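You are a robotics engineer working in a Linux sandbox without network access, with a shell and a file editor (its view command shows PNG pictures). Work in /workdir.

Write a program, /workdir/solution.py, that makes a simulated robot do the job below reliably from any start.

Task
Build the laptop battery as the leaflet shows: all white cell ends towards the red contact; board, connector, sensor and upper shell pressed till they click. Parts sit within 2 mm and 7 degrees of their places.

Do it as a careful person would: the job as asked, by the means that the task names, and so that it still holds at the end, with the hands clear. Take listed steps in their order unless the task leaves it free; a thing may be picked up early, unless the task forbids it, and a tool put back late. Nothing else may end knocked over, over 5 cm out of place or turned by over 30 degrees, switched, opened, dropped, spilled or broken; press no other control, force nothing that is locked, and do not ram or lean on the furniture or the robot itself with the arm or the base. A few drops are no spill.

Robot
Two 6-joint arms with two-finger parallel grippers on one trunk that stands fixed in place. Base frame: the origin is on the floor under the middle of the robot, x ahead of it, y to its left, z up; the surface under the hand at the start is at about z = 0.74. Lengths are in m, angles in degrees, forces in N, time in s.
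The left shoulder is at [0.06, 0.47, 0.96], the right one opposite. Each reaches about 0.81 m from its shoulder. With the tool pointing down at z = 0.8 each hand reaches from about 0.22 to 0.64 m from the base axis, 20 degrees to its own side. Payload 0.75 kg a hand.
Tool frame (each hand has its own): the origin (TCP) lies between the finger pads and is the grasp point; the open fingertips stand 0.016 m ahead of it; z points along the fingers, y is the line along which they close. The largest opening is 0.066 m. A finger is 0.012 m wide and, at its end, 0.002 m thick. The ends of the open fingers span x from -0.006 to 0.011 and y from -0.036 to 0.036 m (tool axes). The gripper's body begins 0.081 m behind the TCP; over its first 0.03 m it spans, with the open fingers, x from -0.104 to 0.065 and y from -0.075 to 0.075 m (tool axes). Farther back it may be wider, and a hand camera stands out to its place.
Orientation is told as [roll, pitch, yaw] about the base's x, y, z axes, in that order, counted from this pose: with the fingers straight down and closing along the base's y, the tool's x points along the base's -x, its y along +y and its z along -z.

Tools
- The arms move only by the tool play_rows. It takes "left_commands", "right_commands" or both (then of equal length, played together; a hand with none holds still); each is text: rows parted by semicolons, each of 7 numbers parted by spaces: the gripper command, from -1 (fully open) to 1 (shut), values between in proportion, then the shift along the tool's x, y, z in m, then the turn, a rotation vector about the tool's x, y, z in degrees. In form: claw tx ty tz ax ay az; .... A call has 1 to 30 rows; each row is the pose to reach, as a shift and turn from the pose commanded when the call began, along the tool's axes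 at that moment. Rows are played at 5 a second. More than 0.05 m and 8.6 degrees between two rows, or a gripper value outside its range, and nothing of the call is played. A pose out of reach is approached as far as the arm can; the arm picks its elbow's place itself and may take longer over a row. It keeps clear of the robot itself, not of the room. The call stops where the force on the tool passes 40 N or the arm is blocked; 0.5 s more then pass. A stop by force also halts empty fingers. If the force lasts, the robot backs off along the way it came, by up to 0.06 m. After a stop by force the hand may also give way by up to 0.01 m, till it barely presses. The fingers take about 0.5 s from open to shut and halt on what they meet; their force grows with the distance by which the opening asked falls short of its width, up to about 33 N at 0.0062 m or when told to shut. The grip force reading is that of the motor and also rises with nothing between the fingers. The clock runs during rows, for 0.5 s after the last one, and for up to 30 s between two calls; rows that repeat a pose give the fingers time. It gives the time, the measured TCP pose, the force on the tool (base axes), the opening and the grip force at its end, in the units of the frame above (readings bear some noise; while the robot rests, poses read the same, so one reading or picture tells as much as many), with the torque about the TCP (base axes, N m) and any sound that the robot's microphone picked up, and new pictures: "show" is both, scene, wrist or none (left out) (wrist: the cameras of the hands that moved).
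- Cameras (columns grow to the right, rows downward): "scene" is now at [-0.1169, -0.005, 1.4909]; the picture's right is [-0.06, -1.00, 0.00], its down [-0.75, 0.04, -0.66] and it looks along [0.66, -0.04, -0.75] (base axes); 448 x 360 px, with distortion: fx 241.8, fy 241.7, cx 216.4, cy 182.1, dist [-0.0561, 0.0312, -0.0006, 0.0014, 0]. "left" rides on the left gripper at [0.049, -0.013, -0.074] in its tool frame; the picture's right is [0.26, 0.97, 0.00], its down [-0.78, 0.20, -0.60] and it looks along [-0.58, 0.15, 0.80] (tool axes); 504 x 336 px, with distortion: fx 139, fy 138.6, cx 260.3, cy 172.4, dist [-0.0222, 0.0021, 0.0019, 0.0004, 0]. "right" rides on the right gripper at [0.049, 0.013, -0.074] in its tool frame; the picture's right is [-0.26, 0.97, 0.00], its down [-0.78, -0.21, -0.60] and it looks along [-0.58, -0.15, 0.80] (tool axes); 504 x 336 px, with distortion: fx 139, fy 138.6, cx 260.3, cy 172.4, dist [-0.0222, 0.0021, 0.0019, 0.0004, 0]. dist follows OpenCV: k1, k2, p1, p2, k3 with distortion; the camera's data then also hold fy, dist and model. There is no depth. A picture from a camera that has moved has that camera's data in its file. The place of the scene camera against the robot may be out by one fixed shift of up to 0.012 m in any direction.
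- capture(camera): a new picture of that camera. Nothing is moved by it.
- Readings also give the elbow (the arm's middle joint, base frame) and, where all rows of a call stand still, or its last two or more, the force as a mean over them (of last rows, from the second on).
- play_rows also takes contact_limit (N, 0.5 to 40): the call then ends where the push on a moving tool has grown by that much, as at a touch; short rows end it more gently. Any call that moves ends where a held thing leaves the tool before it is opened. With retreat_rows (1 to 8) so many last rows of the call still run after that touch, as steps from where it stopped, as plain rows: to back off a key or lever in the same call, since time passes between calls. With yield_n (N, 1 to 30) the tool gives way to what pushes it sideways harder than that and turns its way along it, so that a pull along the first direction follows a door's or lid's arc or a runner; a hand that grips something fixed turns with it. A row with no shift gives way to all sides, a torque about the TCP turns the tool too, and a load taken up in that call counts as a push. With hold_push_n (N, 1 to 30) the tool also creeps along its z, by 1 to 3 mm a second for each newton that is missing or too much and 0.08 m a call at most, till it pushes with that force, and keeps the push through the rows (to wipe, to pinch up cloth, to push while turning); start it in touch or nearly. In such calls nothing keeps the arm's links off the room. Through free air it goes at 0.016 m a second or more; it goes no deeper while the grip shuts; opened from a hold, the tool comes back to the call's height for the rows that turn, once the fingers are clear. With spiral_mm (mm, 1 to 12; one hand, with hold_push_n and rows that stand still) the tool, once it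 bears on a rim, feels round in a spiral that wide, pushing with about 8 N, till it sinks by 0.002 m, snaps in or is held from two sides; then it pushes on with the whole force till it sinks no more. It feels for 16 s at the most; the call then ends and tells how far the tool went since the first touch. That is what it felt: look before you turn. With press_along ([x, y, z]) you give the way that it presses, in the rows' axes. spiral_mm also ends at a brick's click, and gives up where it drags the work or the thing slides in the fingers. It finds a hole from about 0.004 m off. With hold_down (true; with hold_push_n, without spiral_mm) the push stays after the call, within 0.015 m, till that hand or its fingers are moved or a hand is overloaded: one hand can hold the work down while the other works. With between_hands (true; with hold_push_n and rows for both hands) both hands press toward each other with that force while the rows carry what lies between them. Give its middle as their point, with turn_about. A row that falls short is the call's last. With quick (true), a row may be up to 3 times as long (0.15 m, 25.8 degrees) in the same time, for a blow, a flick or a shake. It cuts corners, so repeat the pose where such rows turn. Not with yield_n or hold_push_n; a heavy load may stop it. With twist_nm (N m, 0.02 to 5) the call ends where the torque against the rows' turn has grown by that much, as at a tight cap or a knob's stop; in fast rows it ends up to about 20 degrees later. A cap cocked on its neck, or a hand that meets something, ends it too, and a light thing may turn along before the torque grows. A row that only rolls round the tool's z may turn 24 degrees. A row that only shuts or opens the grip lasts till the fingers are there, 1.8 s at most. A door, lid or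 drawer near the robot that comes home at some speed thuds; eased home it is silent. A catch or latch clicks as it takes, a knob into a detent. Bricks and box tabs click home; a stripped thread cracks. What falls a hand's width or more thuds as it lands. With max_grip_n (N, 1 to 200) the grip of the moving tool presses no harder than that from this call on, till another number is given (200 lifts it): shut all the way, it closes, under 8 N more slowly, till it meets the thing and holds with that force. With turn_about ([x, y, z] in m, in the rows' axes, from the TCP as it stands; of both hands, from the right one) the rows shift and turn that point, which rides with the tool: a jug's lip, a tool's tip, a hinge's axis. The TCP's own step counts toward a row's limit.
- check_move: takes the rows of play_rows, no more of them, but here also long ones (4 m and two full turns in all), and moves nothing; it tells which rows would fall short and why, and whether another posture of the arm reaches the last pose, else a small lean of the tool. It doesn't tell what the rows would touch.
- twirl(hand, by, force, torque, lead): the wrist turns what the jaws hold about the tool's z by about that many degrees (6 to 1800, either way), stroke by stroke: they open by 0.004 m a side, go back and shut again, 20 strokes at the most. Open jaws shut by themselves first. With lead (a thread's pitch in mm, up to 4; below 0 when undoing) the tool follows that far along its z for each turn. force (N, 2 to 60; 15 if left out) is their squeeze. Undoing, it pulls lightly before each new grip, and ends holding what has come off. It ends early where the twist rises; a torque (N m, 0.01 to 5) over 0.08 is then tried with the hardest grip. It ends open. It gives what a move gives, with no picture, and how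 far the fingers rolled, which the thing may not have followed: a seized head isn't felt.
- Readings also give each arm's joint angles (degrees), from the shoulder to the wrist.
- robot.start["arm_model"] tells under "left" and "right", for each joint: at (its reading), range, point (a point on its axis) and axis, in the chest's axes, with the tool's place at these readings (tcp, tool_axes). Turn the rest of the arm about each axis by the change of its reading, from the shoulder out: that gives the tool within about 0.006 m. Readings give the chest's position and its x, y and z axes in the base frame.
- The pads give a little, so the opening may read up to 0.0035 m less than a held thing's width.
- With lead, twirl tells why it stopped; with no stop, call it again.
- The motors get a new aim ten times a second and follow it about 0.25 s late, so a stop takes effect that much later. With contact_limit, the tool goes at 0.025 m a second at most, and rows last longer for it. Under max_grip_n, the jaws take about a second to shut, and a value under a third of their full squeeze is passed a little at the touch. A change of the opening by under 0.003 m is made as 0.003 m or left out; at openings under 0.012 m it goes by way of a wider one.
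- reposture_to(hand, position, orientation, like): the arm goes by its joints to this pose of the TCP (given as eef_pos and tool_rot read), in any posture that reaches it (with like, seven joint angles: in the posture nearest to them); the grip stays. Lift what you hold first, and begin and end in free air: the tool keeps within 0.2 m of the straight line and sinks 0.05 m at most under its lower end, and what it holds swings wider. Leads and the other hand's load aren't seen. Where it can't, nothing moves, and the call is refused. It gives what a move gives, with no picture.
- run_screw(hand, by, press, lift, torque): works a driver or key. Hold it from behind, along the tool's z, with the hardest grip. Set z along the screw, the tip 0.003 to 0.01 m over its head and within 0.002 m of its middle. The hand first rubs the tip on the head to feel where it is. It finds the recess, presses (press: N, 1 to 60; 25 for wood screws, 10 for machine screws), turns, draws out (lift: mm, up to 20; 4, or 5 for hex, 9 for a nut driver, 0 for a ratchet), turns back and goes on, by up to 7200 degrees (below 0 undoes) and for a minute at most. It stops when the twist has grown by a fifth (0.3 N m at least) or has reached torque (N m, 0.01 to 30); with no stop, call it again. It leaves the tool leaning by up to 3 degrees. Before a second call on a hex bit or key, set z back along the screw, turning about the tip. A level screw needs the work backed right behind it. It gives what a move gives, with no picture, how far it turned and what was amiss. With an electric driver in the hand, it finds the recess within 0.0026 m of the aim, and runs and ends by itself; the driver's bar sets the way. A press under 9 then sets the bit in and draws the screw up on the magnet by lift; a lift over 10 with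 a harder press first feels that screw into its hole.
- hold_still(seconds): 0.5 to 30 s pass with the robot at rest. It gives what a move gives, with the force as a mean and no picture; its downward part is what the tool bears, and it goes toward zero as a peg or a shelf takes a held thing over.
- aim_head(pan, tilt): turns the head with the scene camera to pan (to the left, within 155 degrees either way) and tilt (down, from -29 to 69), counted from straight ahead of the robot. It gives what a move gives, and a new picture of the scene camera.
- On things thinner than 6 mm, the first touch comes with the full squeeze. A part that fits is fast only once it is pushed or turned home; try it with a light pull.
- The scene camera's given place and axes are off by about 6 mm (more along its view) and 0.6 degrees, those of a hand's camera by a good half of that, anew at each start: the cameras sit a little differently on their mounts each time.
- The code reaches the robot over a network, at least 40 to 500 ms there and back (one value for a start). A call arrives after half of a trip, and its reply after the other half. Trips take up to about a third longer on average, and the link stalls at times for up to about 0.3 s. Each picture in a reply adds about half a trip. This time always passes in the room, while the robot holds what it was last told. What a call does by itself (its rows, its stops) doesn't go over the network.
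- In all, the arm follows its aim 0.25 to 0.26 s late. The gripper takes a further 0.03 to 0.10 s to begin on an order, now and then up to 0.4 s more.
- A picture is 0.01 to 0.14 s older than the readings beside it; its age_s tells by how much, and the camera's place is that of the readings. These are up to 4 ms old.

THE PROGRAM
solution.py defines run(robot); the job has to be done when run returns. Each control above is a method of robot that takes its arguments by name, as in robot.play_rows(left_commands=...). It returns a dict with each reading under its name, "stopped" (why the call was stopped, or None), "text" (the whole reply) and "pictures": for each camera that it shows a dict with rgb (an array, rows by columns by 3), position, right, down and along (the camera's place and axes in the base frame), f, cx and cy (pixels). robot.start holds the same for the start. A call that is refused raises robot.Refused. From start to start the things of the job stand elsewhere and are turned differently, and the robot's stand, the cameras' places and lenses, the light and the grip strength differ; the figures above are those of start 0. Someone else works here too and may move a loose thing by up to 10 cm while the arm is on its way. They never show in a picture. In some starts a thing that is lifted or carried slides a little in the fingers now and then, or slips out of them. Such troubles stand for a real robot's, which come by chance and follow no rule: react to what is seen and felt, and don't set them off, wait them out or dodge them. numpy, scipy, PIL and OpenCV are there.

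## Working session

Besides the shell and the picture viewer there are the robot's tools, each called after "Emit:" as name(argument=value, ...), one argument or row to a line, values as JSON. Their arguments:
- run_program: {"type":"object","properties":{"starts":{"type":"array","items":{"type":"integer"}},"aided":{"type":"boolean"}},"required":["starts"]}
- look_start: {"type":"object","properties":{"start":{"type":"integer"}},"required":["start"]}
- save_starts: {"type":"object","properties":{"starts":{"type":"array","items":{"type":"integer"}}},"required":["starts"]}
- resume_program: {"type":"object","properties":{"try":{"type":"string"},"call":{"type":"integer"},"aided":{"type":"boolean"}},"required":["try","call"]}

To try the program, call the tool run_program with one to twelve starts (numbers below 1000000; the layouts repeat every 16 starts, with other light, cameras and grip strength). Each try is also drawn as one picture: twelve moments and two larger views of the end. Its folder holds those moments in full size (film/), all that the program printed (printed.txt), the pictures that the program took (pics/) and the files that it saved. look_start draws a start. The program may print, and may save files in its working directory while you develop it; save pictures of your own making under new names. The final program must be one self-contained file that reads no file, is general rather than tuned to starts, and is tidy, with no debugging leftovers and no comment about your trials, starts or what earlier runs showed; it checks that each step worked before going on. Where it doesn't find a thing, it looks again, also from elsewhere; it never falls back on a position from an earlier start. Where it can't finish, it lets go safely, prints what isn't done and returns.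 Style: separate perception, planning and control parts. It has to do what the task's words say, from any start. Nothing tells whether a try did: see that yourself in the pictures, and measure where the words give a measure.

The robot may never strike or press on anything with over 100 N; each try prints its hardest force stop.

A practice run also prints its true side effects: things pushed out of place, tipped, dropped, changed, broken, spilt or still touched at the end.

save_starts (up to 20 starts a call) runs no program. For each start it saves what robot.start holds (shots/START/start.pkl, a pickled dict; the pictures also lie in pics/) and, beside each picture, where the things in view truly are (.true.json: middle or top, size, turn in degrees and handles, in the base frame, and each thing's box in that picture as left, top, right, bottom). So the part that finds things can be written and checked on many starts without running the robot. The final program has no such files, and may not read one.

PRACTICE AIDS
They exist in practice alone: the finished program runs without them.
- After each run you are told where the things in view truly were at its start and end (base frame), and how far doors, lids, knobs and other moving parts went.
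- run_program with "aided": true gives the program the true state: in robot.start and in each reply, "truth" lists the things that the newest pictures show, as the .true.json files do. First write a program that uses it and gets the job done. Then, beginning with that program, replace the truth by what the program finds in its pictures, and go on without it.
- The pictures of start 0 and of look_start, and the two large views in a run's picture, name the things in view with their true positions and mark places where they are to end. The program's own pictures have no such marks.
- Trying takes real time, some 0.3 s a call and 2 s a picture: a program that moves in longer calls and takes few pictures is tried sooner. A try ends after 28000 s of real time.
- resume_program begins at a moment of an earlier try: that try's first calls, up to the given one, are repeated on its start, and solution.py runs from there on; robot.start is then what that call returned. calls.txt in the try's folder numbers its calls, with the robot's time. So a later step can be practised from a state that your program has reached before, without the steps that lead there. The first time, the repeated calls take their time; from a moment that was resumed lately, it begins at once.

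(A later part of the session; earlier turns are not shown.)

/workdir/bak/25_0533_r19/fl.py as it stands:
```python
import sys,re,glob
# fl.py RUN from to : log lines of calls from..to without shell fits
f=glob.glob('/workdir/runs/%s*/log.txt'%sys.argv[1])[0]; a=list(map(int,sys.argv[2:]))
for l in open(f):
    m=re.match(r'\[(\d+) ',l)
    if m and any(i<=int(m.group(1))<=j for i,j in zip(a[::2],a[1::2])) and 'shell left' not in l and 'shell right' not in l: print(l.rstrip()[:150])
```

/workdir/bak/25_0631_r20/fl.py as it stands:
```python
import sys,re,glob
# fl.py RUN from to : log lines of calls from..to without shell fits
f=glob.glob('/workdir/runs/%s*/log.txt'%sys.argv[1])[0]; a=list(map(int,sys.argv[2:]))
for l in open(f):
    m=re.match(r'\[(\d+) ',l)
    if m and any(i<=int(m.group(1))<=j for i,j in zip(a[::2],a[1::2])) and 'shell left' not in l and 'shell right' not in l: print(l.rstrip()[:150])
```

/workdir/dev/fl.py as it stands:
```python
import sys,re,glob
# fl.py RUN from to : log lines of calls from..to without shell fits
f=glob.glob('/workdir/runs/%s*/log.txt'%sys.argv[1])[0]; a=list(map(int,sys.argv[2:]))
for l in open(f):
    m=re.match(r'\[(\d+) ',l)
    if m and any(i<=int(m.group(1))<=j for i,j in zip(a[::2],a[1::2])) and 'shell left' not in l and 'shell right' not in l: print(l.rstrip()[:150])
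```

View /workdir/runs/020_start105/film.png

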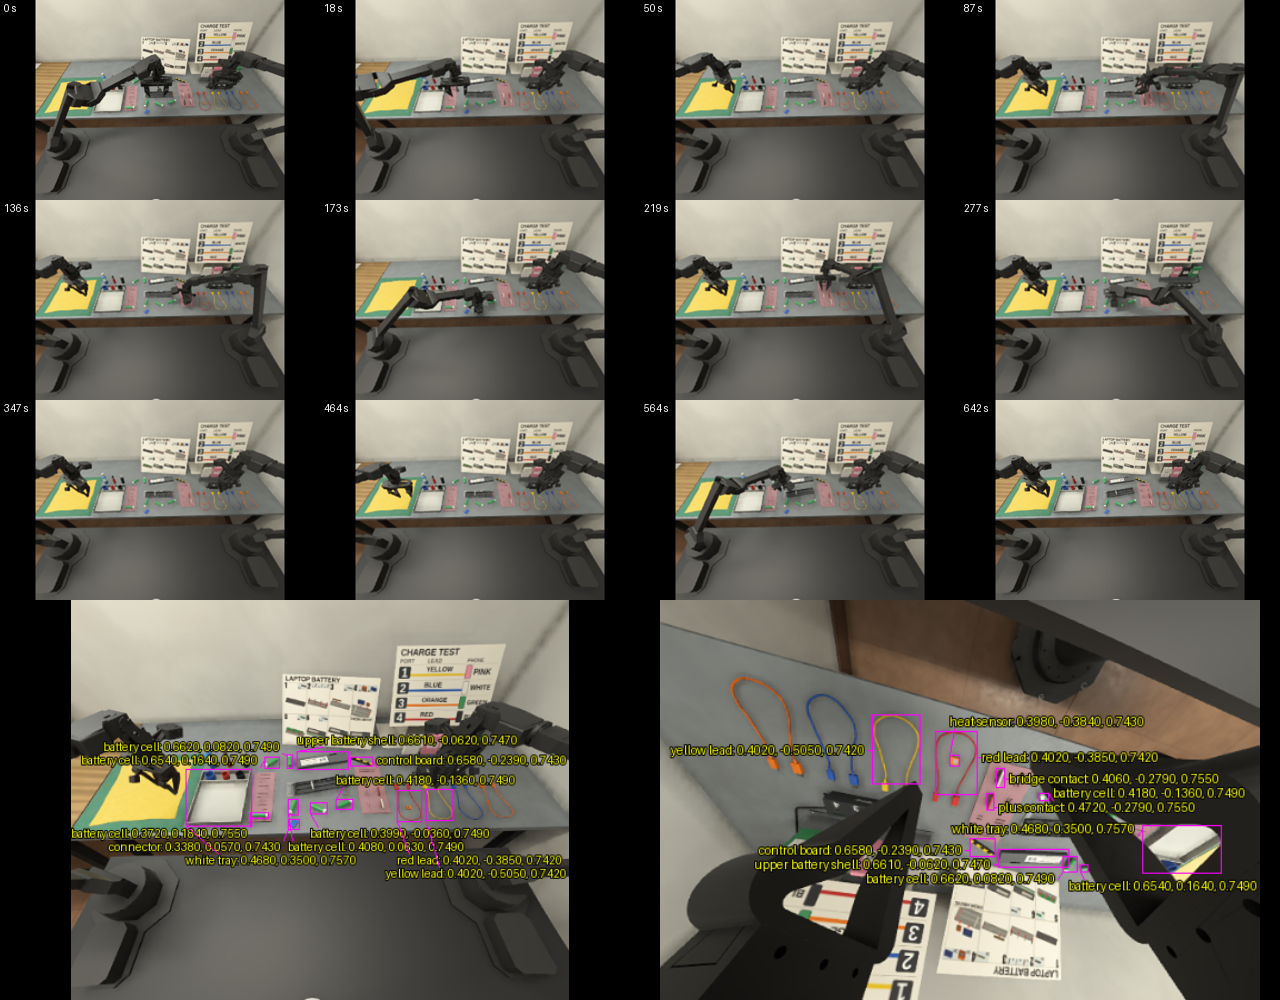

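```bash
cd /workdir && cat src/d_detect.py src/d_find.py
```

```text
# ======================================================================================
# Perception: finding things anywhere on the table
# ======================================================================================

def level(xs, ys, z):
    return np.stack(np.broadcast_arrays(xs[:, None], ys, z), -1)


def sample(view, image, points):
    """What an image that goes with the view holds at a grid of points; zero outside it."""
    points = apply(inv(view.pose), points)
    pixels = np.where(points[..., 2:] > 0.3 * np.abs(points).max(-1, keepdims=True), view.pixels(points), -9)
    return cv2.remap(image, pixels.astype(np.float32), None, cv2.INTER_LINEAR)


def tones(rgb):
    """Two colour ratios and, with less weight, the brightness."""
    logs = np.log(np.asarray(rgb, np.float32) + 12)
    return np.stack([logs[..., 0] - logs[..., 1], logs[..., 2] - logs[..., 1], 0.8 * logs.mean(-1)], -1)


def nearness(seen, colour):
    """From 0 to 1: how near tones are to a colour, told against the colour of the table."""
    own = tones(colour)
    width = 0.4 * np.linalg.norm(own - tones(TABLE_TONE))
    return np.exp(-((seen - own) ** 2).sum(-1) / (2 * width ** 2)).astype(np.float32)


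def table_gain(view, shell):
    """The factors that give the table round the shell its usual colour."""
    colours = sample(view, view.rgb, apply(shell, level(np.arange(-170, 170, 5.0), np.arange(-420, 280, 5.0), 0.0)))
    colours = colours[colours.mean(-1) > 70]
    return TABLE_TONE / np.median(colours, 0) if len(colours) > 300 else np.ones(3)


def likeness(view, body, others=(), slack=0.0):
    """How much a body, shifted by up to `slack` mm, brings the expected tones nearer to the
    picture: as a sum over pixels and as a share. None where too little of it shows."""
    shape, T = body
    corners = apply(inv(view.pose) @ T, np.concatenate(shape.corners))
    pixels = view.pixels(corners).clip(0, (view.width, view.height))
    if corners[:, 2].mean() < 30 or view.inside(pixels).mean() < 0.5 and np.ptp(pixels, axis=0).min() < 60:
        return None
    step = np.ptp(pixels, axis=0).max() // 90 + 1
    pad = int(round(slack * view.lens[0, 0] / corners[:, 2].mean() / step))
    low = np.floor(pixels.min(0) - 4 * step)
    size = np.ceil((pixels.max(0) - low) / step + 4).astype(int)
    grid = low + step * (np.stack(np.meshgrid(*map(np.arange, 2 * size)), -1) / 2 - 0.25)
    rays, eye, fine = view.rays(grid), view.pose[:3, 3], grid.shape[:2]
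    (depth, colour), (behind, backdrop) = cast([body], eye, rays), cast(others, eye, rays)
    shown = (depth < behind) & view.inside(grid, 0).ravel()
    if shown.sum() < max(24, 0.3 * np.isfinite(depth).sum()):
        return None
    window = cv2.warpAffine(cv2.GaussianBlur(view.rgb, (0, 0), 0.4 * step) if step > 1 else view.rgb,
                            np.c_[step * np.eye(2), low - step * pad], tuple(size + 2 * pad),
                            flags=cv2.WARP_INVERSE_MAP | cv2.INTER_LINEAR, borderMode=cv2.BORDER_REPLICATE)

    def coarse(values):
        values = cv2.GaussianBlur(np.float32(values).reshape(*fine, -1), (0, 0), 1.5)
        return cv2.resize(values, tuple(size), interpolation=cv2.INTER_AREA)

    near = cv2.dilate(coarse(shown), np.ones((7, 7))) > 0.2
    bare = near & (coarse(np.isfinite(depth) | np.isfinite(behind)) < 0.05)
    if bare.any():
        backdrop[np.isinf(behind)] = np.median(window[pad:pad + size[1], pad:pad + size[0]][bare], 0)
    with_it, without = (tones(coarse(c))[near] for c in (np.where(shown[:, None], colour, backdrop), backdrop))
    seen = np.lib.stride_tricks.sliding_window_view(tones(window), near.shape + (3,))[:, :, 0]
    seen = seen[:, :, near].reshape(-1, *with_it.shape)
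    misfit, plain = (((seen - expected) ** 2).sum((1, 2)) for expected in (with_it, without))
    best = (plain - misfit).argmax()
    return (plain[best] - misfit[best]) * step ** 2, 1 - misfit[best] / plain[best]


def pins_seen(view, T, others):
    """How much a picture speaks for a connector's pins being on the side that its pose says:
    their stripes are looked for on both sides."""
    eye, along, total = view.pose[:3, 3], np.arange(-14, 14.1, 0.5), 0.0
    for side in 1, -1:
        points = apply(T, level(np.array([-1.0, 0, 1]), along, side * CONNECTOR.half[2]))
        facing = side * T[:3, 2] @ unit(eye - points[1].mean(0))
        pixels = view.project(points[1])
        shown = view.inside(pixels) & (cast(others, eye, points[1] - eye)[0] > 1)
        period = PIN_PITCH * np.linalg.norm(np.diff(pixels, axis=0), axis=1).mean() / 0.5
        if facing > 0.4 and shown.sum() > 24 and period > 3.8:
            colours = np.log(sample(view, view.rgb, points).mean(0)[shown] + 12)
            warmth = colours[:, 0] - colours[:, 2]
            warmth -= np.polyval(np.polyfit(along[shown], warmth, 2), along[shown])
            swing_seen = 2 * abs(warmth @ np.exp(2j * np.pi * along[shown] / PIN_PITCH)) / shown.sum()
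            share = swing_seen / (0.3 * np.exp(-16 / period ** 2))
            note("  pins side %d facing %.2f shown %d period %.1f swing %.3f share %.2f" % (side, facing, shown.sum(), period, swing_seen, share))  #dev
            total += side * np.clip(3 * share - 1, -1, 1) * facing * shown.mean() * period
    return total


def window_seen(view, T, others):
    """How much a picture speaks for the upper shell's dark window being where its pose says."""
    eye, points = view.pose[:3, 3], apply(T, level(np.array([20.5, 22.5]), np.arange(-67, -42, 2.0), LID.half[2]))
    tone = sample(view, view.rgb, points).mean(-1).ravel()
    shown = (tone > 0) & (cast(others, eye, points.reshape(-1, 3) - eye, -2.0)[0] > 1)
    if shown.any(): note("  window %.0f shown %.2f" % (np.median(tone[shown]), shown.mean()))  #dev
    return 120 * np.clip((75 - tone[shown]) / 20, -1, 1).sum() / len(tone)


def find_shell(view):
    """The pose of the lower shell by its looks from above, and how well they match."""
    step, eye = 3.0, view.pose[:3, 3]
    xs, ys = np.arange(180, 820, step), np.arange(-620, 620, step)
    plan = sample(view, view.rgb, level(xs, ys, TABLE_Z + 5))
    patch = level(np.arange(-49, 50, 1.0), np.arange(-139, 140, 1.0), TABLE_Z + 5)
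    best = -1.0, None
    for yaw in (0, -6, 6, 180):
        rays = (patch + 450 * X - eye).reshape(-1, 3)
        T = shift(450, 0, TABLE_Z) @ turn(Z, yaw)
        looks = cast([(SHELL, T), (NEST, T)], eye, rays)[1].reshape(patch.shape).astype(np.float32)
        looks = cv2.resize(cv2.GaussianBlur(looks, (0, 0), 3), None, fx=1 / step, fy=1 / step, interpolation=cv2.INTER_AREA)
        _, score, _, (column, row) = cv2.minMaxLoc(cv2.matchTemplate(plan, looks, cv2.TM_CCOEFF_NORMED))
        if score > best[0]:
            best = score, shift(xs[row] + 48, ys[column] + 138, TABLE_Z) @ turn(Z, yaw)
    return best


class Survey:
    """Pictures of the table from many places, taken together. Known bodies are left out of
    account; those of the backdrop may have something lying on them."""

    STEP = 2.5
    XS, YS = np.arange(200, 800, STEP), np.arange(-600, 600, STEP)

    def __init__(self, views, known, backdrop=()):
        self.views, self.known, self.backdrop = views, known, list(backdrop)
        self.open = [self.open_pixels(view, view.hand + known) for view in views]
        self.tones = [tones(view.rgb) for view in views]
        self.on_rest = cv2.blur(np.float32(self.plan(PINK, level(self.XS, self.YS, TABLE_Z + 6)) > 0.25), (17, 17))

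    @staticmethod
    def open_pixels(view, bodies):
        """1 where a picture shows none of the bodies."""
        grid = np.stack(np.meshgrid(np.arange(1, view.width, 3), np.arange(1, view.height, 3)), -1)
        free = np.isinf(cast(bodies, view.pose[:3, 3], view.rays(grid))[0]).reshape(grid.shape[:2])
        return cv2.resize(cv2.erode(np.float32(free), np.ones((3, 3))), (view.width, view.height))

    def sharpness(self, view, points):
        """Pixels for each square mm of table at these points."""
        rays = points - view.pose[:3, 3]
        return view.lens[0, 0] ** 2 * np.abs(rays[..., 2]) / np.linalg.norm(rays, axis=-1) ** 3

    def plan(self, colour, points):
        """How much the pictures together show a colour at a grid of points."""
        total, weight = 0.0, 0.01
        for view, seen, free in zip(self.views, self.tones, self.open):
            trust = np.minimum(self.sharpness(view, points), 0.15) * sample(view, free, points)
            total, weight = total + trust * sample(view, nearness(seen, colour), points), weight + trust
        return np.float32(total / weight)

    def marks(self, mark, count, liking):
        """The likeliest places of a mark, as poses, and how much each is on a rest."""
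        points, half = level(self.XS, self.YS, TABLE_Z + mark.height), np.array([mark.width, mark.length]) / 2
        plan, yaws, scores = self.plan(mark.colour, points), np.arange(0, 180, 6), []
        span = np.arange(-int(half[1] / self.STEP) - 8, int(half[1] / self.STEP) + 9) * self.STEP
        for yaw in yaws:
            local = apply(turn(Z, -yaw), level(span, span, 0.0))[..., :2]

            def mean(centre, size):
                box = np.clip(0.5 - (np.abs(local - centre) - size).max(-1) / self.STEP, 0, 1)
                return cv2.filter2D(plan, -1, np.float32(box / box.sum()))

            flanks = [mean(side * (half + 7) * axis, np.where(axis, 3, half)) for axis in np.eye(2) for side in (-1, 1)]
            scores.append(mean(0, half) - 0.5 * np.max(flanks, 0) - 0.6 * np.mean(flanks, 0))
        best, yaw = np.max(scores, 0), yaws[np.argmax(scores, 0)]
        best *= np.exp(3 * liking(points, self.on_rest))
        for _ in range(count):
            cell = np.unravel_index(best.argmax(), best.shape)
            spot = shift(points[cell]) @ turn(Z, yaw[cell])
            yield spot, float(self.on_rest[cell])
            best[(np.abs(apply(inv(spot), points)[..., :2]) < half * (1, 1.5) + (6, 0)).all(-1)] = -1

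    def judge(self, kind, mark, spot, grounds):
        """The share of the pictures' tones that a part at a spot explains at best, and its pose."""
        point = spot[None, None, :3, 3]
        worth = [float((self.sharpness(view, point) * sample(view, free, point))[0, 0])
                 for view, free in zip(self.views, self.open)]
        views = [self.views[k] for k in np.argsort(worth)[::-1][:3] if worth[k] > 0]
        best = -1.0, spot
        for rest, ground in itertools.product(mark.rests, grounds):
            T = spot @ rest @ shift(np.negative(mark.middle))
            T[2, 3] = TABLE_Z + ground + np.abs(T[2, :3]) @ kind.half
            shares = [likeness(view, (kind.shape, T), view.hand + self.known + self.backdrop, 6) for view in views]
            shares = [share[1] for share in shares if share]
            if shares and np.median(shares) > best[0]:
                best = np.median(shares), T
        return best

    def find(self, kind, mark, count, liking):
        """Scores and poses of things that may be parts of a kind; liking(points, on_rest) adds to the score."""
        for spot, on_rest in self.marks(mark, count, liking):
            in_shell = any(shape.clearance(apply(inv(T), np.r_[spot[:2, 3], TABLE_Z])) < 0.1 for shape, T in self.backdrop)
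            grounds = (FLOOR, RIM) if in_shell else (REST_HEIGHT * min(1, 2.5 * on_rest),)
            share, T = self.judge(kind, mark, spot, grounds)
            yield share + liking(spot[:3, 3], on_rest), T

    def clutter(self, parts):
        """What else is on the table. Space is free over bare table and where pictures look through
        it at bare table. That makes thin things too low, and wide ones that hide nothing too high."""
        plain = [(np.abs(seen - tones(TABLE_TONE)) < (0.09, 0.09, 0.2)).all(-1) * free
                 for seen, free in zip(self.tones, self.open)]
        pink = [np.float32(nearness(seen, PINK) > 0.3) * free for seen, free in zip(self.tones, self.open)]
        bare = list(map(np.maximum, plain, pink))

        def share(images, height):
            points = level(Clutter.XS, Clutter.YS, TABLE_Z + height)
            shown, seen = (sum(map(sample, self.views, each, itertools.repeat(points))) for each in (images, self.open))
            return shown / (seen + 0.1)

        known = np.any([shape.clearance(apply(inv(T), level(Clutter.XS, Clutter.YS, T[2, 3]))) < 18
                        for shape, T in parts], 0)
        low = share(bare, 3) > 0.35
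        standing, heights = ~low & ~known & (np.cumsum(low, 0) > 2), np.zeros(low.shape, np.float32)
        flat = cv2.erode(np.uint8(standing & (np.cumsum(low[::-1], 0)[::-1] > 12)), np.ones((15, 15)))
        flat = cv2.dilate(flat, np.ones((25, 25))) > 0
        for height in range(10, 130, 8):
            points = level(Clutter.XS, Clutter.YS, TABLE_Z + height)
            through = [cv2.erode(sample(view, image, points), np.ones((3, 3))) for view, image in zip(self.views, bare)]
            standing &= cv2.erode(share(bare, height), np.ones((3, 3))) < 0.35
            heights[standing & (np.max(through, 0) < 0.9)] = 1.2 * height + 10
            standing &= ~flat
        rests = cv2.morphologyEx(np.uint8(share(pink, REST_HEIGHT) > 0.4), cv2.MORPH_CLOSE, np.ones((9, 9))) > 0
        return Clutter(heights, known | (share(plain, 3) > 0.45), rests)


class Clutter:
    """Maps of how high other things may stand on the table, of how much of it is bare, and of the rests.
    Posts, which stand alone and are easily tipped, are told from the others."""

    STEP = 6.0
    XS, YS = np.arange(200, 800, STEP), np.arange(-600, 600, STEP)

    def __init__(self, heights, bare, rests):
        _, labels, stats, _ = cv2.connectedComponentsWithStats(np.uint8(heights > 0), connectivity=4)
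        alone = stats[labels, cv2.CC_STAT_AREA] < 80
        self.posts, self.others = self.sloped(heights * alone), self.sloped(heights * ~alone)
        self.room = cv2.distanceTransform(np.uint8(bare & ~rests), cv2.DIST_L2, 3) * self.STEP
        self.ground = TABLE_Z + REST_HEIGHT * cv2.blur(np.float32(rests), (3, 3))

    def sloped(self, heights):
        heights = cv2.dilate(heights, np.ones((3, 3)))
        for _ in range(12):
            heights = np.maximum(heights, cv2.dilate(heights, np.ones((3, 3))) - 2 * self.STEP)
        return heights

    def at(self, image, points):
        cells = np.rint((points[..., :2] - (self.XS[0], self.YS[0])) / self.STEP).astype(int)
        return image[cells[..., 0].clip(0, len(self.XS) - 1), cells[..., 1].clip(0, len(self.YS) - 1)]

    def depth(self, points):
        """How deep each set of points reaches into what may stand there; posts count most."""
        posts, others = (np.where(heights > 0, TABLE_Z + heights - points[..., 2], 0).max(-1).clip(0)
                         for heights in (self.at(self.posts, points), self.at(self.others, points)))
        return posts + 0.3 * others

    def cost(self, tips, body):
        """For a stack of hands: what it costs to have the fingertips in a rest and the body in other things."""
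        sunk = (self.at(self.ground, tips) - tips[..., 2].clip(TABLE_Z)).max(-1).clip(0)
        return 0.35 * sunk ** 2 + 0.3 * self.depth(body)
# ======================================================================================
# Perception: what is known of the things on the table
# ======================================================================================

class Part:
    """One part: loose, held by an arm, or seated in the lower shell."""

    def __init__(self, kind, T):
        self.kind, self.lying = kind, T
        self.holder = self.in_hand = self.width = None
        self.place, self.confirmed, self.shaky = None, False, False
        self.tries = self.regrasps = self.presses = 0
        self.doubt()

    def doubt(self):
        """Leave it open which way round it is."""
        self.twins, self.evidence = self.kind.twins, np.zeros(len(self.kind.twins))

    @property
    def undecided(self):
        return len(self.twins) > 1 and np.ptp(self.evidence) < 6

    @property
    def pose(self):
        return self.holder.tool @ self.in_hand if self.holder else self.lying

    def at_rest(self):
        """Its pose, no deeper in the table than a hand may be out; contacts and the upper shell never lie askew."""
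        kind, T = self.kind, self.lying
        if kind in (*CONTACTS, LID):
            up = T[:3, np.abs(T[2, :3]).argmax()]
            T = about(shift(T[:3, 3]), to_vector(swing(up * np.sign(up[2]), Z))) @ T
        low = T[2, 3] - (kind.half[0] if kind is CELL else kind.half[np.abs(T[2, :3]).argmax()])
        return shift(max(TABLE_Z - 1.3 - low, 0) * Z) @ T

    def toppled(self):
        """How it would lie after falling to either side, if it stands on a narrow side."""
        T, half = self.at_rest(), self.kind.half
        if self.kind in (CELL, LID) or abs(T[2, 0]) > 0.5:
            return []
        height, across = np.abs(T[2, :3]) @ half, unit(T[:3, 0] * (1, 1, 0))
        foot = shift(T[:3, 3] - height * Z)
        return [about(foot @ shift(k * half[0] * across), np.r_[0, 0, 0, 90 * k * np.cross(Z, across)]) @ T for k in (-1, 1)]

    def reframe(self, spin):
        """Give the part other axes, as one of its symmetries allows."""
        self.lying = self.lying @ spin
        if self.holder:
            self.in_hand = self.in_hand @ spin

    def grasped(self, arm, width):
        """The shutting fingers bring the part in line with themselves."""
        T = inv(arm.tool) @ self.lying
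        axes = T[:3, :3]
        if self.kind is CELL:
            across = unit(Y - axes[:, 1] * axes[1, 1])
        else:
            across = axes[:, np.abs(axes[1]).argmax()]
        T = about(shift(T[:3, 3]), to_vector(swing(across * np.sign(across[1]), Y))) @ T
        T[1, 3] = 0
        self.holder, self.in_hand, self.width, self.confirmed = arm, T, width, True
        self.tries = self.presses = 0

    def released(self):
        self.lying, self.holder, self.shaky = self.pose, None, True

    @property
    def dropped(self):
        return self.holder.gap < (0.5 if self.kind is BOARD else 0.45 * self.width)


class Sighting(collections.namedtuple("Sighting", "kind pose share agreement twins evidence")):
    """A fitted pose, how well tones and edges bear it out, and which other ways round the part may be."""

    @property
    def seen(self):
        if self.kind is LID:
            return self.agreement > 0.3
        return self.share > 0.15 or self.share > -0.3 and self.agreement > 0.15

    @property
    def score(self):
        return self.share + 2 * self.agreement


def calibrate_camera(arm, views):
    """Find how the camera truly sits on the hand, from the fingers in its pictures."""
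    def sight(view):
        return view, lambda x: fingers(view.pose @ inv(arm.mount @ from_vector(x)), view.gap), ()

    fit = Fit([sight(view) for view in views], [3, 3, 9, 0.35, 0.35, 0.35]).search().search((1.6, 0.8), 300).refine()
    trace_fit("mount " + arm.side, fit)  #dev
    arm.mount = arm.mount @ from_vector(fit.x)


class Bench:
    """The lower shell in its nest, which all positions are told against, the parts and the rest."""

    def __init__(self):
        self.shell, self.play, self.clutter = None, np.zeros(3), None
        self.parts, self.decoys, self.last_seen = [], [], {}

    def seat(self, place):
        return self.shell @ place

    def seat_part(self, part, place):
        part.place, part.lying = place, self.seat(place)

    def nest(self, play):
        return self.shell @ from_vector([play[0], play[1], 0, 0, 0, play[2]])

    def in_shell(self, part):
        return (np.abs(apply(inv(self.shell), part.pose[:3, 3])[:2]) < (36, 125)).all()

    def solids(self, but=None):
        """What stands in the way of a hand; the shell is told in full for a part that lies in it."""
        fine = but and not but.holder and self.in_shell(but)
        shell = [(SHELL, self.shell), (NEST, self.shell)] if fine else [(SHELL_SOLID, self.shell)]
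        return shell + [(TRUNK, UPRIGHT)] + [(part.kind.solid, part.lying) for part in self.parts
                                             if part is not but and not part.holder]

    def around(self, view, but=None):
        """The bodies that may hide something in a hand's picture, or lie behind it."""
        return view.hand + [(part.kind.shape, part.pose) for part in self.parts if part is not but]

    def liking(self, kind, laid_out, points, on_rest):
        """How likely a part is at some points: near the shell, near where it was, and contacts on their rest."""
        def beyond(spot, radius):
            return (np.linalg.norm((points - spot)[..., :2], axis=-1) - radius).clip(0) / 200

        lost = [beyond(spot, 120).clip(max=0.3) for spot in self.last_seen.get(kind, [])]
        return 0.4 * on_rest * (laid_out and kind in CONTACTS) - beyond(self.shell[:3, 3], 370) - (np.min(lost, 0) if lost else 0)

    def take_stock(self, views, kinds, laid_out):
        """Find the parts that are missing in the list; things that were mistaken for one count less."""
        listed = [(part.kind.shape, part.pose) for part in self.parts]
        survey = Survey(views, listed + [(SHELL_SOLID, self.shell)]) if laid_out else Survey(
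            views, listed, [(SHELL, self.shell), (NEST, self.nest(self.play))])
        for kind in kinds:
            missing, liking = len(kind.places) - len(self.of_kind(kind)), functools.partial(self.liking, kind, laid_out)
            found = [(score - 0.2 * sum(k is kind and distance(T, D)[0] < 15 for k, D in self.decoys), T)
                     for mark in kind.marks[:1 if laid_out else 2] if missing
                     for score, T in survey.find(kind, mark, missing + 5, liking)]
            found.sort(key=lambda one: -one[0])
            note("found", kind.name, [(round(s, 2), *T[:3, 3].round()) for s, T in found[:missing + 4]])  #dev
            for score, T in found:
                others = self.of_kind(kind)
                if score > 0.1 and len(others) < len(kind.places) and all(distance(T, one.pose)[0] > 14 for one in others):
                    self.parts.append(Part(kind, T))
                    self.parts[-1].confirmed, self.parts[-1].shaky = laid_out, not laid_out
        self.clutter = self.clutter or survey.clutter(self.solids())

    def count_seated(self, views):
        """Strike off the parts whose colour is not seen in their places, and tell whether all are there."""
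        survey, count = Survey(views, []), len(self.parts)
        for part in [part for part in self.parts if part.place is not None and part.kind not in CONTACTS]:
            half = part.kind.half
            top = apply(part.lying, level(np.linspace(-3, 3, 7), np.linspace(-0.6, 0.6, 9) * half[1], half[2] - 1))
            shown = survey.plan(part.kind.marks[0].colour, top).mean(1).max()
            note("inspect", part.kind.name, "%.2f" % shown)  #dev
            if shown < 0.1:
                self.lose(part)
        return len(self.parts) == count

    def of_kind(self, kind):
        return [part for part in self.parts if part.kind is kind]

    def register(self, view, wide=False):
        """Correct an arm's calibration by the shell and its nest in one of its pictures."""
        arm = view.arm
        tool, doubt = arm.place(view).tool, arm.calibration.doubt()

        def place(x):
            back = about(tool, -doubt @ x[:6])
            return [(SHELL, back @ self.shell), (NEST, back @ self.nest(self.play + x[6:]))]

        fit = Fit([(view, place, self.around(view))], [1] * 6 + [0.3, 0.3, 0.1], reach=330.0 if wide else 240.0)
        if wide:
            fit.search((6.0, 3.0, 1.6), 4000)
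        fit.search((1.6, 0.8), 300).refine()
        trace_fit("shell " + arm.side, fit)  #dev
        if fit.agreement < 0.2 or fit.length < 300:
            return False
        found = np.linalg.solve(doubt, to_vector(inv(from_vector(-doubt @ fit.x[:6]))))
        floor = np.linalg.inv(doubt) * 0.05
        covariance = np.linalg.inv(np.eye(6) + np.linalg.inv(4 * fit.covariance[:6, :6] + floor @ floor.T))
        arm.calibration.learn(found, covariance)
        self.play = (self.play + fit.x[6:]).clip(-1.5, 1.5)
        arm.place(view)
        return True

    def follow(self, part, views, spread, bodies, tag):
        """Fit bodies(x, twin), of which the first is the part, and weigh which way round it is."""
        def fitted(twin, x=None):
            sights = [(view, lambda x: bodies(x, twin), self.around(view, part) + [(SHELL, self.shell)])
                      for view in views]
            fit = Fit(sights, spread, x)
            (fit.search(swarm=600) if x is None else fit).refine()
            body, *beside = bodies(fit.x, twin)
            evidence, share = likeness(views[-1], body, beside + sights[-1][2], 0.7) or (0.0, 0.0)
            if part.kind is CONNECTOR:
                evidence = pins_seen(views[-1], body[1], beside + sights[-1][2])
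            elif part.kind is LID:
                evidence = window_seen(views[-1], body[1], beside + sights[-1][2])
            elif part.kind is CELL:
                evidence = 600 * fit.agreement + 120 * share
            return fit, body[1], evidence, share

        fits = [fitted(UPRIGHT)]
        fits += [fitted(twin, None if part.kind is CELL else fits[0][0].x) for twin in part.twins[1:]]
        evidence = part.evidence + [evidence for _, _, evidence, _ in fits]
        order = np.argsort(-evidence, kind="stable")
        order = order[evidence[order] > evidence.max() - 150]
        fit, T, _, share = fits[order[0]]
        trace_fit("%s %s" % (tag, part.kind.name), fit, "share %.2f" % share, evidence - evidence.max())  #dev
        found = Sighting(part.kind, T, share, fit.agreement, inv(part.twins[order[0]]) @ part.twins[order], evidence[order])
        trace_case(self, part, views, spread, bodies, tag, T, found.seen)  #dev
        return found

    def locate(self, part, views, spread):
        """Fit a part that lies free to pictures of it, and tell whether it is there.
        It may have fallen over, and a long one may have been pushed along its length."""
        if part.kind in (*CONTACTS, LID) and not self.in_shell(part):
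            spread = np.minimum(spread, (20, 20, 2.5, 1, 1, 20))

        def fitted(start, spread):
            return self.follow(part, views, spread, lambda x, twin: [
                (part.kind.shape, about(shift(start[:3, 3]), x) @ start @ twin)], "lying")

        found = fitted(part.at_rest(), spread)
        if found.score < 1.7 and part.kind.half[1] > 30 and spread[0] > 5 and (part.kind is LID or not self.in_shell(part)):
            step, count = min(0.4 * part.kind.half[1], 25), 3 if part.kind is LID else 2
            pushed = max((fitted(part.at_rest() @ shift(0, k * step, 0), spread) for k in range(-count, count + 1) if k),
                         key=lambda sighting: sighting.score)
            found = pushed if pushed.score > found.score + 0.2 and pushed.agreement > found.agreement else found
        for start in part.toppled() if part.shaky and not self.in_shell(part) else ():
            fallen = fitted(start, (6, 6, 2.5, 1, 1, 10))
            if fallen.share > 0.3 and fallen.agreement > found.agreement and fallen.score > found.score + 0.1:
                found = fallen
        if found.seen:
            part.lying, part.twins, part.evidence, part.shaky = found.pose, found.twins, found.evidence, False
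            part.lying = part.lying if self.in_shell(part) else part.at_rest()
        return found.seen

    def locate_held(self, part, view, spread):
        """Fit the way in which a part sits in the fingers; the spread is told at their tips."""
        def bodies(x, twin):
            return [(part.kind.shape, view.tool @ about(TIP, x) @ part.in_hand @ twin)]

        found = self.follow(part, [view], spread, bodies, "held")
        part.in_hand, part.twins, part.evidence = inv(view.tool) @ found.pose, found.twins, found.evidence

    def locate_offered(self, part, views, spread):
        """Where the taking arm, by its own calibration, sees a part that the other hand holds."""
        start = part.lying

        def bodies(x, twin):
            T = about(shift(start[:3, 3]), x[:6]) @ start
            return [(part.kind.shape, T @ twin)] + fingers(T @ inv(about(TIP, x[6:]) @ part.in_hand), part.holder.gap + 1)

        found = self.follow(part, views, np.r_[spread, 0.7, 0.3, 0.7, 2, 2, 1], bodies, "offered")
        part.lying, part.twins, part.evidence = found.pose, found.twins, found.evidence
        part.in_hand = part.in_hand @ min(part.kind.twins, key=lambda twin: distance(start @ twin, part.lying)[1])

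    def lose(self, part):
        """Strike a part from the list: it is not where or what it was thought to be."""
        if part.holder or part.confirmed:
            self.last_seen.setdefault(part.kind, []).insert(0, part.pose[:3, 3])
        self.decoys += [] if part.holder else [(part.kind, part.lying)]
        self.parts.remove(part)
        part.holder = None

    def offset(self, part, place):
        """How far the ends of a part are from where they belong: aside, along and up."""
        seat = self.seat(place)
        ends = np.outer((-1, 1), part.kind.half[1] * Y)
        offsets = [apply(inv(seat) @ part.pose @ spin, ends) - ends for spin in part.kind.alike[:2]]
        return min(offsets, key=np.linalg.norm)
```

```bash
cd /workdir && cat src/b_models.py; python3 dev/fl.py 020_start105 0 31 | cut -c1-250
```

```text
# ======================================================================================
# What the things look like. Every part has its origin in its middle and, when it is in
# place, the axes of the base frame. Tones are told against a table of TABLE_TONE.
# ======================================================================================

TABLE_TONE = np.array([130.0, 130.0, 130.0])
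GREY, DARK, BLACK, METAL = (122, 121, 121), (58, 58, 58), (45, 44, 43), (200, 196, 190)
RED, WHITE, LABEL, PINK = (190, 72, 68), (222, 217, 206), (230, 230, 225), (185, 125, 140)
YELLOW, BLUE, ORANGE, GREEN = (205, 177, 55), (75, 115, 192), (225, 132, 65), (68, 156, 91)


def finger_shape(side):
    """One finger of a shut gripper in the tool frame; its inner face is toed in."""
    def inner(x, z):
        return x, side * (0.1 + 0.102 * (16 - z)), z

    def outer(x, z):
        return x, side * (1.5 + 0.44 * (16 - max(z, -38))), z

    face = [(7.8, 16), (-2.1, 16), (-24.6, -45), (18.1, -38)]
    loop = [(19 + 6.8 * np.cos(a), -51.5 + 6.8 * np.sin(a)) for a in np.radians([-90, -60, -30, 0, 25, 50])]
    shape = Shape().box((-19, 17.3), (side * 6.8, side * 24.5), (-85, -57), BLACK, False)
    for corners in (face + [(-25.6, -57), (18.1, -57)], loop + [face[3], (0, -57)]):
        shape.hull([f(*corner) for corner in corners for f in (inner, outer)], BLACK)
    return shape.lines([(inner(*face[0]), inner(*face[1])), (inner(*face[1]), inner(*face[2])),
                        (inner(*face[0]), inner(*face[3])), (outer(*face[0]), outer(*face[3])),
                        (inner(*face[0]), outer(*face[0])), (inner(1, -0.8), inner(-17.6, -53.7)),
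                        (inner(1, -0.8), inner(9, -42))])


OPEN = 66.0
DOWN = np.diag([-1.0, 1, -1, 1])
TIP = shift(3, 0, 16)
FINGERS = {side: finger_shape(side) for side in (-1, 1)}


def fingers(tool, gap):
    return [(shape, tool @ shift(0, side * gap / 2, 0)) for side, shape in FINGERS.items()]


def grey(tone):
    return tone, tone, tone


def shell_shape():
    """The lower shell; its origin is on the table under its middle."""
    shape = Shape().box((-28, 15.75), (-112, 112), (0, 2.05), grey(108), False)
    shape.box((15.75, 28), (-112, 112), (0, 2.05), grey(52), False)
    shape.box((28, 34), (-112, 112), (-1, 0), grey(75), False)
    for k in (-1, 1):
        shape.box((k * 26.65, k * 28), (-112, 112), (0, 9), grey(105), False)
        shape.box((-28, 28), (k * 110.65, k * 112), (0, 9), grey(105), False)
        shape.box((k * 25, k * 26.65), (-110.65, 110.65), (0, 11.1), grey(112), False)
        shape.box((-26.65, 26.65), (k * 109.1, k * 110.65), (0, 11.1), grey(112), False)
        shape.box((-25, 15.75), (k * 107.55, k * 109.1), (2.05, 8.25), DARK if k > 0 else RED)
    for x, y, z in (28, 112, (0, 9)), (26.65, 110.65, (9, 11.1)), (25, 109.1, (2.05, 11.1)):
        shape.lines(Shape().box((-x, x), (-y, y), z, GREY).edges)
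    shape.box((15.75, 18), (-109.1, 109.1), (2.05, 11), GREY)
    for y in (-102.2, -99.45), (-82.75, -79.95), (-75.15, -72.4), (-37.7, -34), (-2.1, 0.6), (101.45, 104.2):
        shape.box((18, 25), y, (2.05, 9.7), grey(110))
    for y in (-70, 0, 70):
        shape.box((-6.1, -3.1), (y - 32.65, y + 32.65), (2.05, 10.5), grey(135))
        for k, x in itertools.product((-1, 1), ((-25, -23.2), (13.95, 15.75))):
            shape.box(x, (y + k * 32.65, y + k * 31.1), (2.05, 4), grey(70))
    return shape


def nest_shape():
    shape = Shape().box((34.15, 39.55), (-113, 113), (0, 4.25), METAL)
    for k in (-1, 1):
        for x in (-34.15, 34.15), (34.15, 39.55):
            shape.box(x, (k * 113, k * 128), (0, 4.25), METAL)
        for x in (-34.15, -28.87), (28.87, 34.15):
            shape.box(x, (k * 96.3, k * 113), (0, 4.25), METAL)
    return shape


SHELL, NEST = shell_shape(), nest_shape()
SHELL_SOLID = Shape().box((-28, 28), (-112, 112), (0, 11.1), GREY).box((-34, 39.5), (-128, 128), (0, 4.25), GREY)
TRUNK = Shape().box((-100, 145), (-600, 600), (600, 920), BLACK)
FLOOR, RIM, REST_HEIGHT = 2.05, 11.1, 6.0


UPRIGHT, FACE_UP, FACE_DOWN = np.eye(4), turn(Y, 90), turn(Y, -90)


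def turned(rest, step=180, axis=Z):
    return [turn(axis, angle) @ rest for angle in range(0, 360, step)]


class Mark(collections.namedtuple("Mark", "colour height width length rests middle", defaults=[(0, 0, 0)])):
    """A patch of colour over the table, the ways in which a part may lie along it, and where it is on the part."""


class Kind:
    """A kind of part.
    places: where it goes in the lower shell (x, y, turn).
    marks: how it shows from afar as it is laid out, and how else after a fall.
    alike: turns that change nothing. twins: turns that change only its looks.
    mouth, tilt: how high over its seat it meets its neighbours, and how steeply it is led in.
    catch: how high over its seat it is held up till it is pressed and clicks; 0 if it has no catch.
    plain: how plainly it shows against the lower shell, and so how far a picture of it there is trusted."""

    def __init__(self, name, shape, half, places, marks, alike=(UPRIGHT,), twins=(),
                 mouth=7.65, tilt=10.0, catch=0.0, base=FLOOR, plain=0.8):
        self.name, self.shape, self.half = name, shape, np.array(half, float)
        self.places = [shift(x, y, base + half[2]) @ turn(Z, angle) for x, y, angle in places]
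        self.marks, self.alike, self.twins = marks, np.array(alike), np.array([UPRIGHT, *twins])
        self.mouth, self.tilt, self.catch, self.plain = mouth, tilt, catch, plain
        self.cloud = self.half * np.array(list(itertools.product((-1, 1), np.linspace(-1, 1, 3 + int(half[1] / 8)), (-1, 1))))
        self.solid = Shape().hull(np.concatenate(shape.corners).clip(-self.half, self.half), GREY)


def contact(name, colour, places, glare=0.0, plain=0.4):
    """Bright things look a little larger than they are, by their glare."""
    shape = Shape().box(*np.outer(np.add((2, 20, 9), glare), (-1, 1)), colour)
    for k in (-1, 1):
        shape.patch((2 + glare) * k, (-16, 16), (-4.5, 4.5), grey(150))
    marks = Mark(colour, 22, 6, 40, [UPRIGHT]), Mark(colour, 6, 18, 40, [FACE_UP])
    return Kind(name, shape, (2, 20, 9), [(-4.6, y, 90) for y in places], marks, alike=turned(UPRIGHT),
                mouth=RIM - FLOOR, plain=plain)


CHIPS = -32.0, 0.0, 32.0


def board_shape():
    shape = Shape().box((-1, 1), (-50, 50), (-4.4, 9), YELLOW).box((-3.1, 3.1), (-50, 50), (-9, -4.4), grey(68))
    for k, y in itertools.product((-1, 1), CHIPS):
        shape.box((k, 2.55 * k), (y - 6.9, y + 6.9), (-2.2, 6), grey(78))
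    return shape


PIN_PITCH = 4.1


def connector_shape():
    shape = Shape().box((-3, 3), (-17, 17), (-12, 12), BLUE)
    for y in PIN_PITCH * np.arange(-3, 4):
        shape.box((-2, 2), (y - 0.8, y + 0.8), (12, 12.02), (200, 180, 130), False)
    return shape


def sensor_shape():
    return Shape().box((-3.3, 3.3), (-8.3, 8.3), (-9.3, 9.3), ORANGE).patch(-3.3, (-5.2, 5.2), (-2.7, 5.9), (190, 185, 180))


def cell_shape():
    return Rod(9, (-32.5, -23.7, 32.5), (WHITE, GREEN)).disc(0, 0.39, grey(160)).disc(-1, 0.84, grey(160))


def lid_shape():
    shape = Shape().box((-28, 28), (-112, 112), (-7.5, 7.5), grey(114))
    return shape.patch((-20.05, 14.15), (-25.4, 95.15), 7.5, LABEL).patch((17.8, 25.3), (-72.4, -37.7), 7.5, BLACK)


MINUS = contact("minus contact", grey(50), [105], plain=0.2)
BRIDGE = contact("bridge contact", WHITE, [35, -35], 0.13)
PLUS = contact("plus contact", RED, [-105])
BOARD = Kind("control board", board_shape(), (3.1, 50, 9), [(21.5, 51.0, 0)],
             [Mark(YELLOW, 7, 14, 100, turned(FACE_UP), (0, 0, 2))], twins=[turn(X, 180)], tilt=4.0, catch=1.0)
CONNECTOR = Kind("connector", connector_shape(), (3, 17, 12), [(21.5, -55.05, 0)],
                 [Mark(BLUE, 7, 24, 34, [FACE_UP]), Mark(BLUE, 20, 8, 34, [UPRIGHT])], twins=[turn(X, 180)], catch=4.0)
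SENSOR = Kind("heat sensor", sensor_shape(), (3, 8, 9), [(21.5, -91.1, 0)],
              [Mark(ORANGE, 7, 18, 18, turned(FACE_UP, 90)), Mark(ORANGE, 7, 18, 18, turned(FACE_DOWN, 90)[:2] + [UPRIGHT])],
              twins=[turn(X, a) for a in (90, 180, 270)], tilt=17.0, catch=1.0)
CELL = Kind("battery cell", cell_shape(), (9, 32.5, 9),
            [(x, y, 0) for x in (6.35, -15.55) for y in (70, 0, -70)], [Mark(GREEN, 11, 18, 56, turned(UPRIGHT), (0, 4.4, 0))],
            alike=turned(UPRIGHT, 10, Y), twins=[shift(0, 8.8, 0) @ turn(Z, 180)], mouth=18.0, tilt=7.0)
LID = Kind("upper battery shell", lid_shape(), (28, 112, 7.5), [(0, 0, 0)],
           [Mark(LABEL, 15, 34, 120, turned(UPRIGHT), (-3, 35, 7.5))], twins=[shift(-5.9, 69.75, 0) @ turn(Z, 180)],
           mouth=17.0, tilt=0.7, catch=1.0, base=9.0)
CONTACTS = MINUS, BRIDGE, PLUS
KINDS = *CONTACTS, BOARD, CONNECTOR, SENSOR, CELL, LID
[16 41]  fit 0 mount left agr 0.65 len 3890 [-4.7 1.9 0.4 0.2 0.4 -0.1]
[16 41] calibrated left [0.7 -0.2 -0.1 -3.5 0.4 0.3 3.5 0.1 0.3 0.1 0.2 -0.1 -0.1 -0.1 -0.1]
[30 94]  fit 6 mount right agr 0.60 len 4260 [-1.7 2.7 4.4 0.0 -0.1 0.2]
[30 94] calibrated right [-0.9 -0.1 -0.0 3.5 1.3 -2.1 5.6 -9.0 -0.2 0.3 -0.1 -0.2 -0.2 -0.1 0.1]
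[31 103] found minus contact (0.38,408,-238,753) (0.32,620,-250,755) (0.3,600,15,749) (0.22,608,-35,749) (0.13,602,-8,749)
[31 103] found bridge contact (0.54,472,-235,755) (0.23,382,160,755) (0.21,370,152,755) (0.06,380,140,754) (0.04,622,178,749) (0.03,405,-285,751)
[31 103] found plus contact (0.85,472,-282,755) (0.53,488,-415,749) (0.41,488,-368,749) (0.29,450,-272,755) (0.07,490,-272,755)
[31 103] found control board (0.67,656,-244,743) (-0.28,472,-487,743) (-0.54,526,-467,743) (-0.72,492,-447,743) (-0.8,469,-472,743)
[31 103] found connector (0.9,338,52,743) (-0.2,572,412,743) (-0.51,592,398,743) (-0.71,702,430,743) (-1,448,-142,747)
[31 103] found heat sensor (0.7,398,-388,743) (0.25,502,-415,743) (0.18,650,-258,743) (0.15,665,-230,743) (0.09,635,-285,746)
[31 103] found battery cell (0.9,408,59,749) (0.88,654,158,749) (0.85,667,78,749) (0.84,413,-133,749) (0.79,372,186,754) (0.73,400,-39,749) (-0.31,680
[31 103] found upper battery shell (0.67,660,-66,748) (0.04,686,58,748) (-0.12,762,-68,748) (-0.22,774,32,748) (-0.23,764,-44,748)
[31 103] === STEP 0 minus contact cpu 30
[31 103] plan minus contact 4.4 (right,False) (left,False) [407.5 -237.5 752.9]
```

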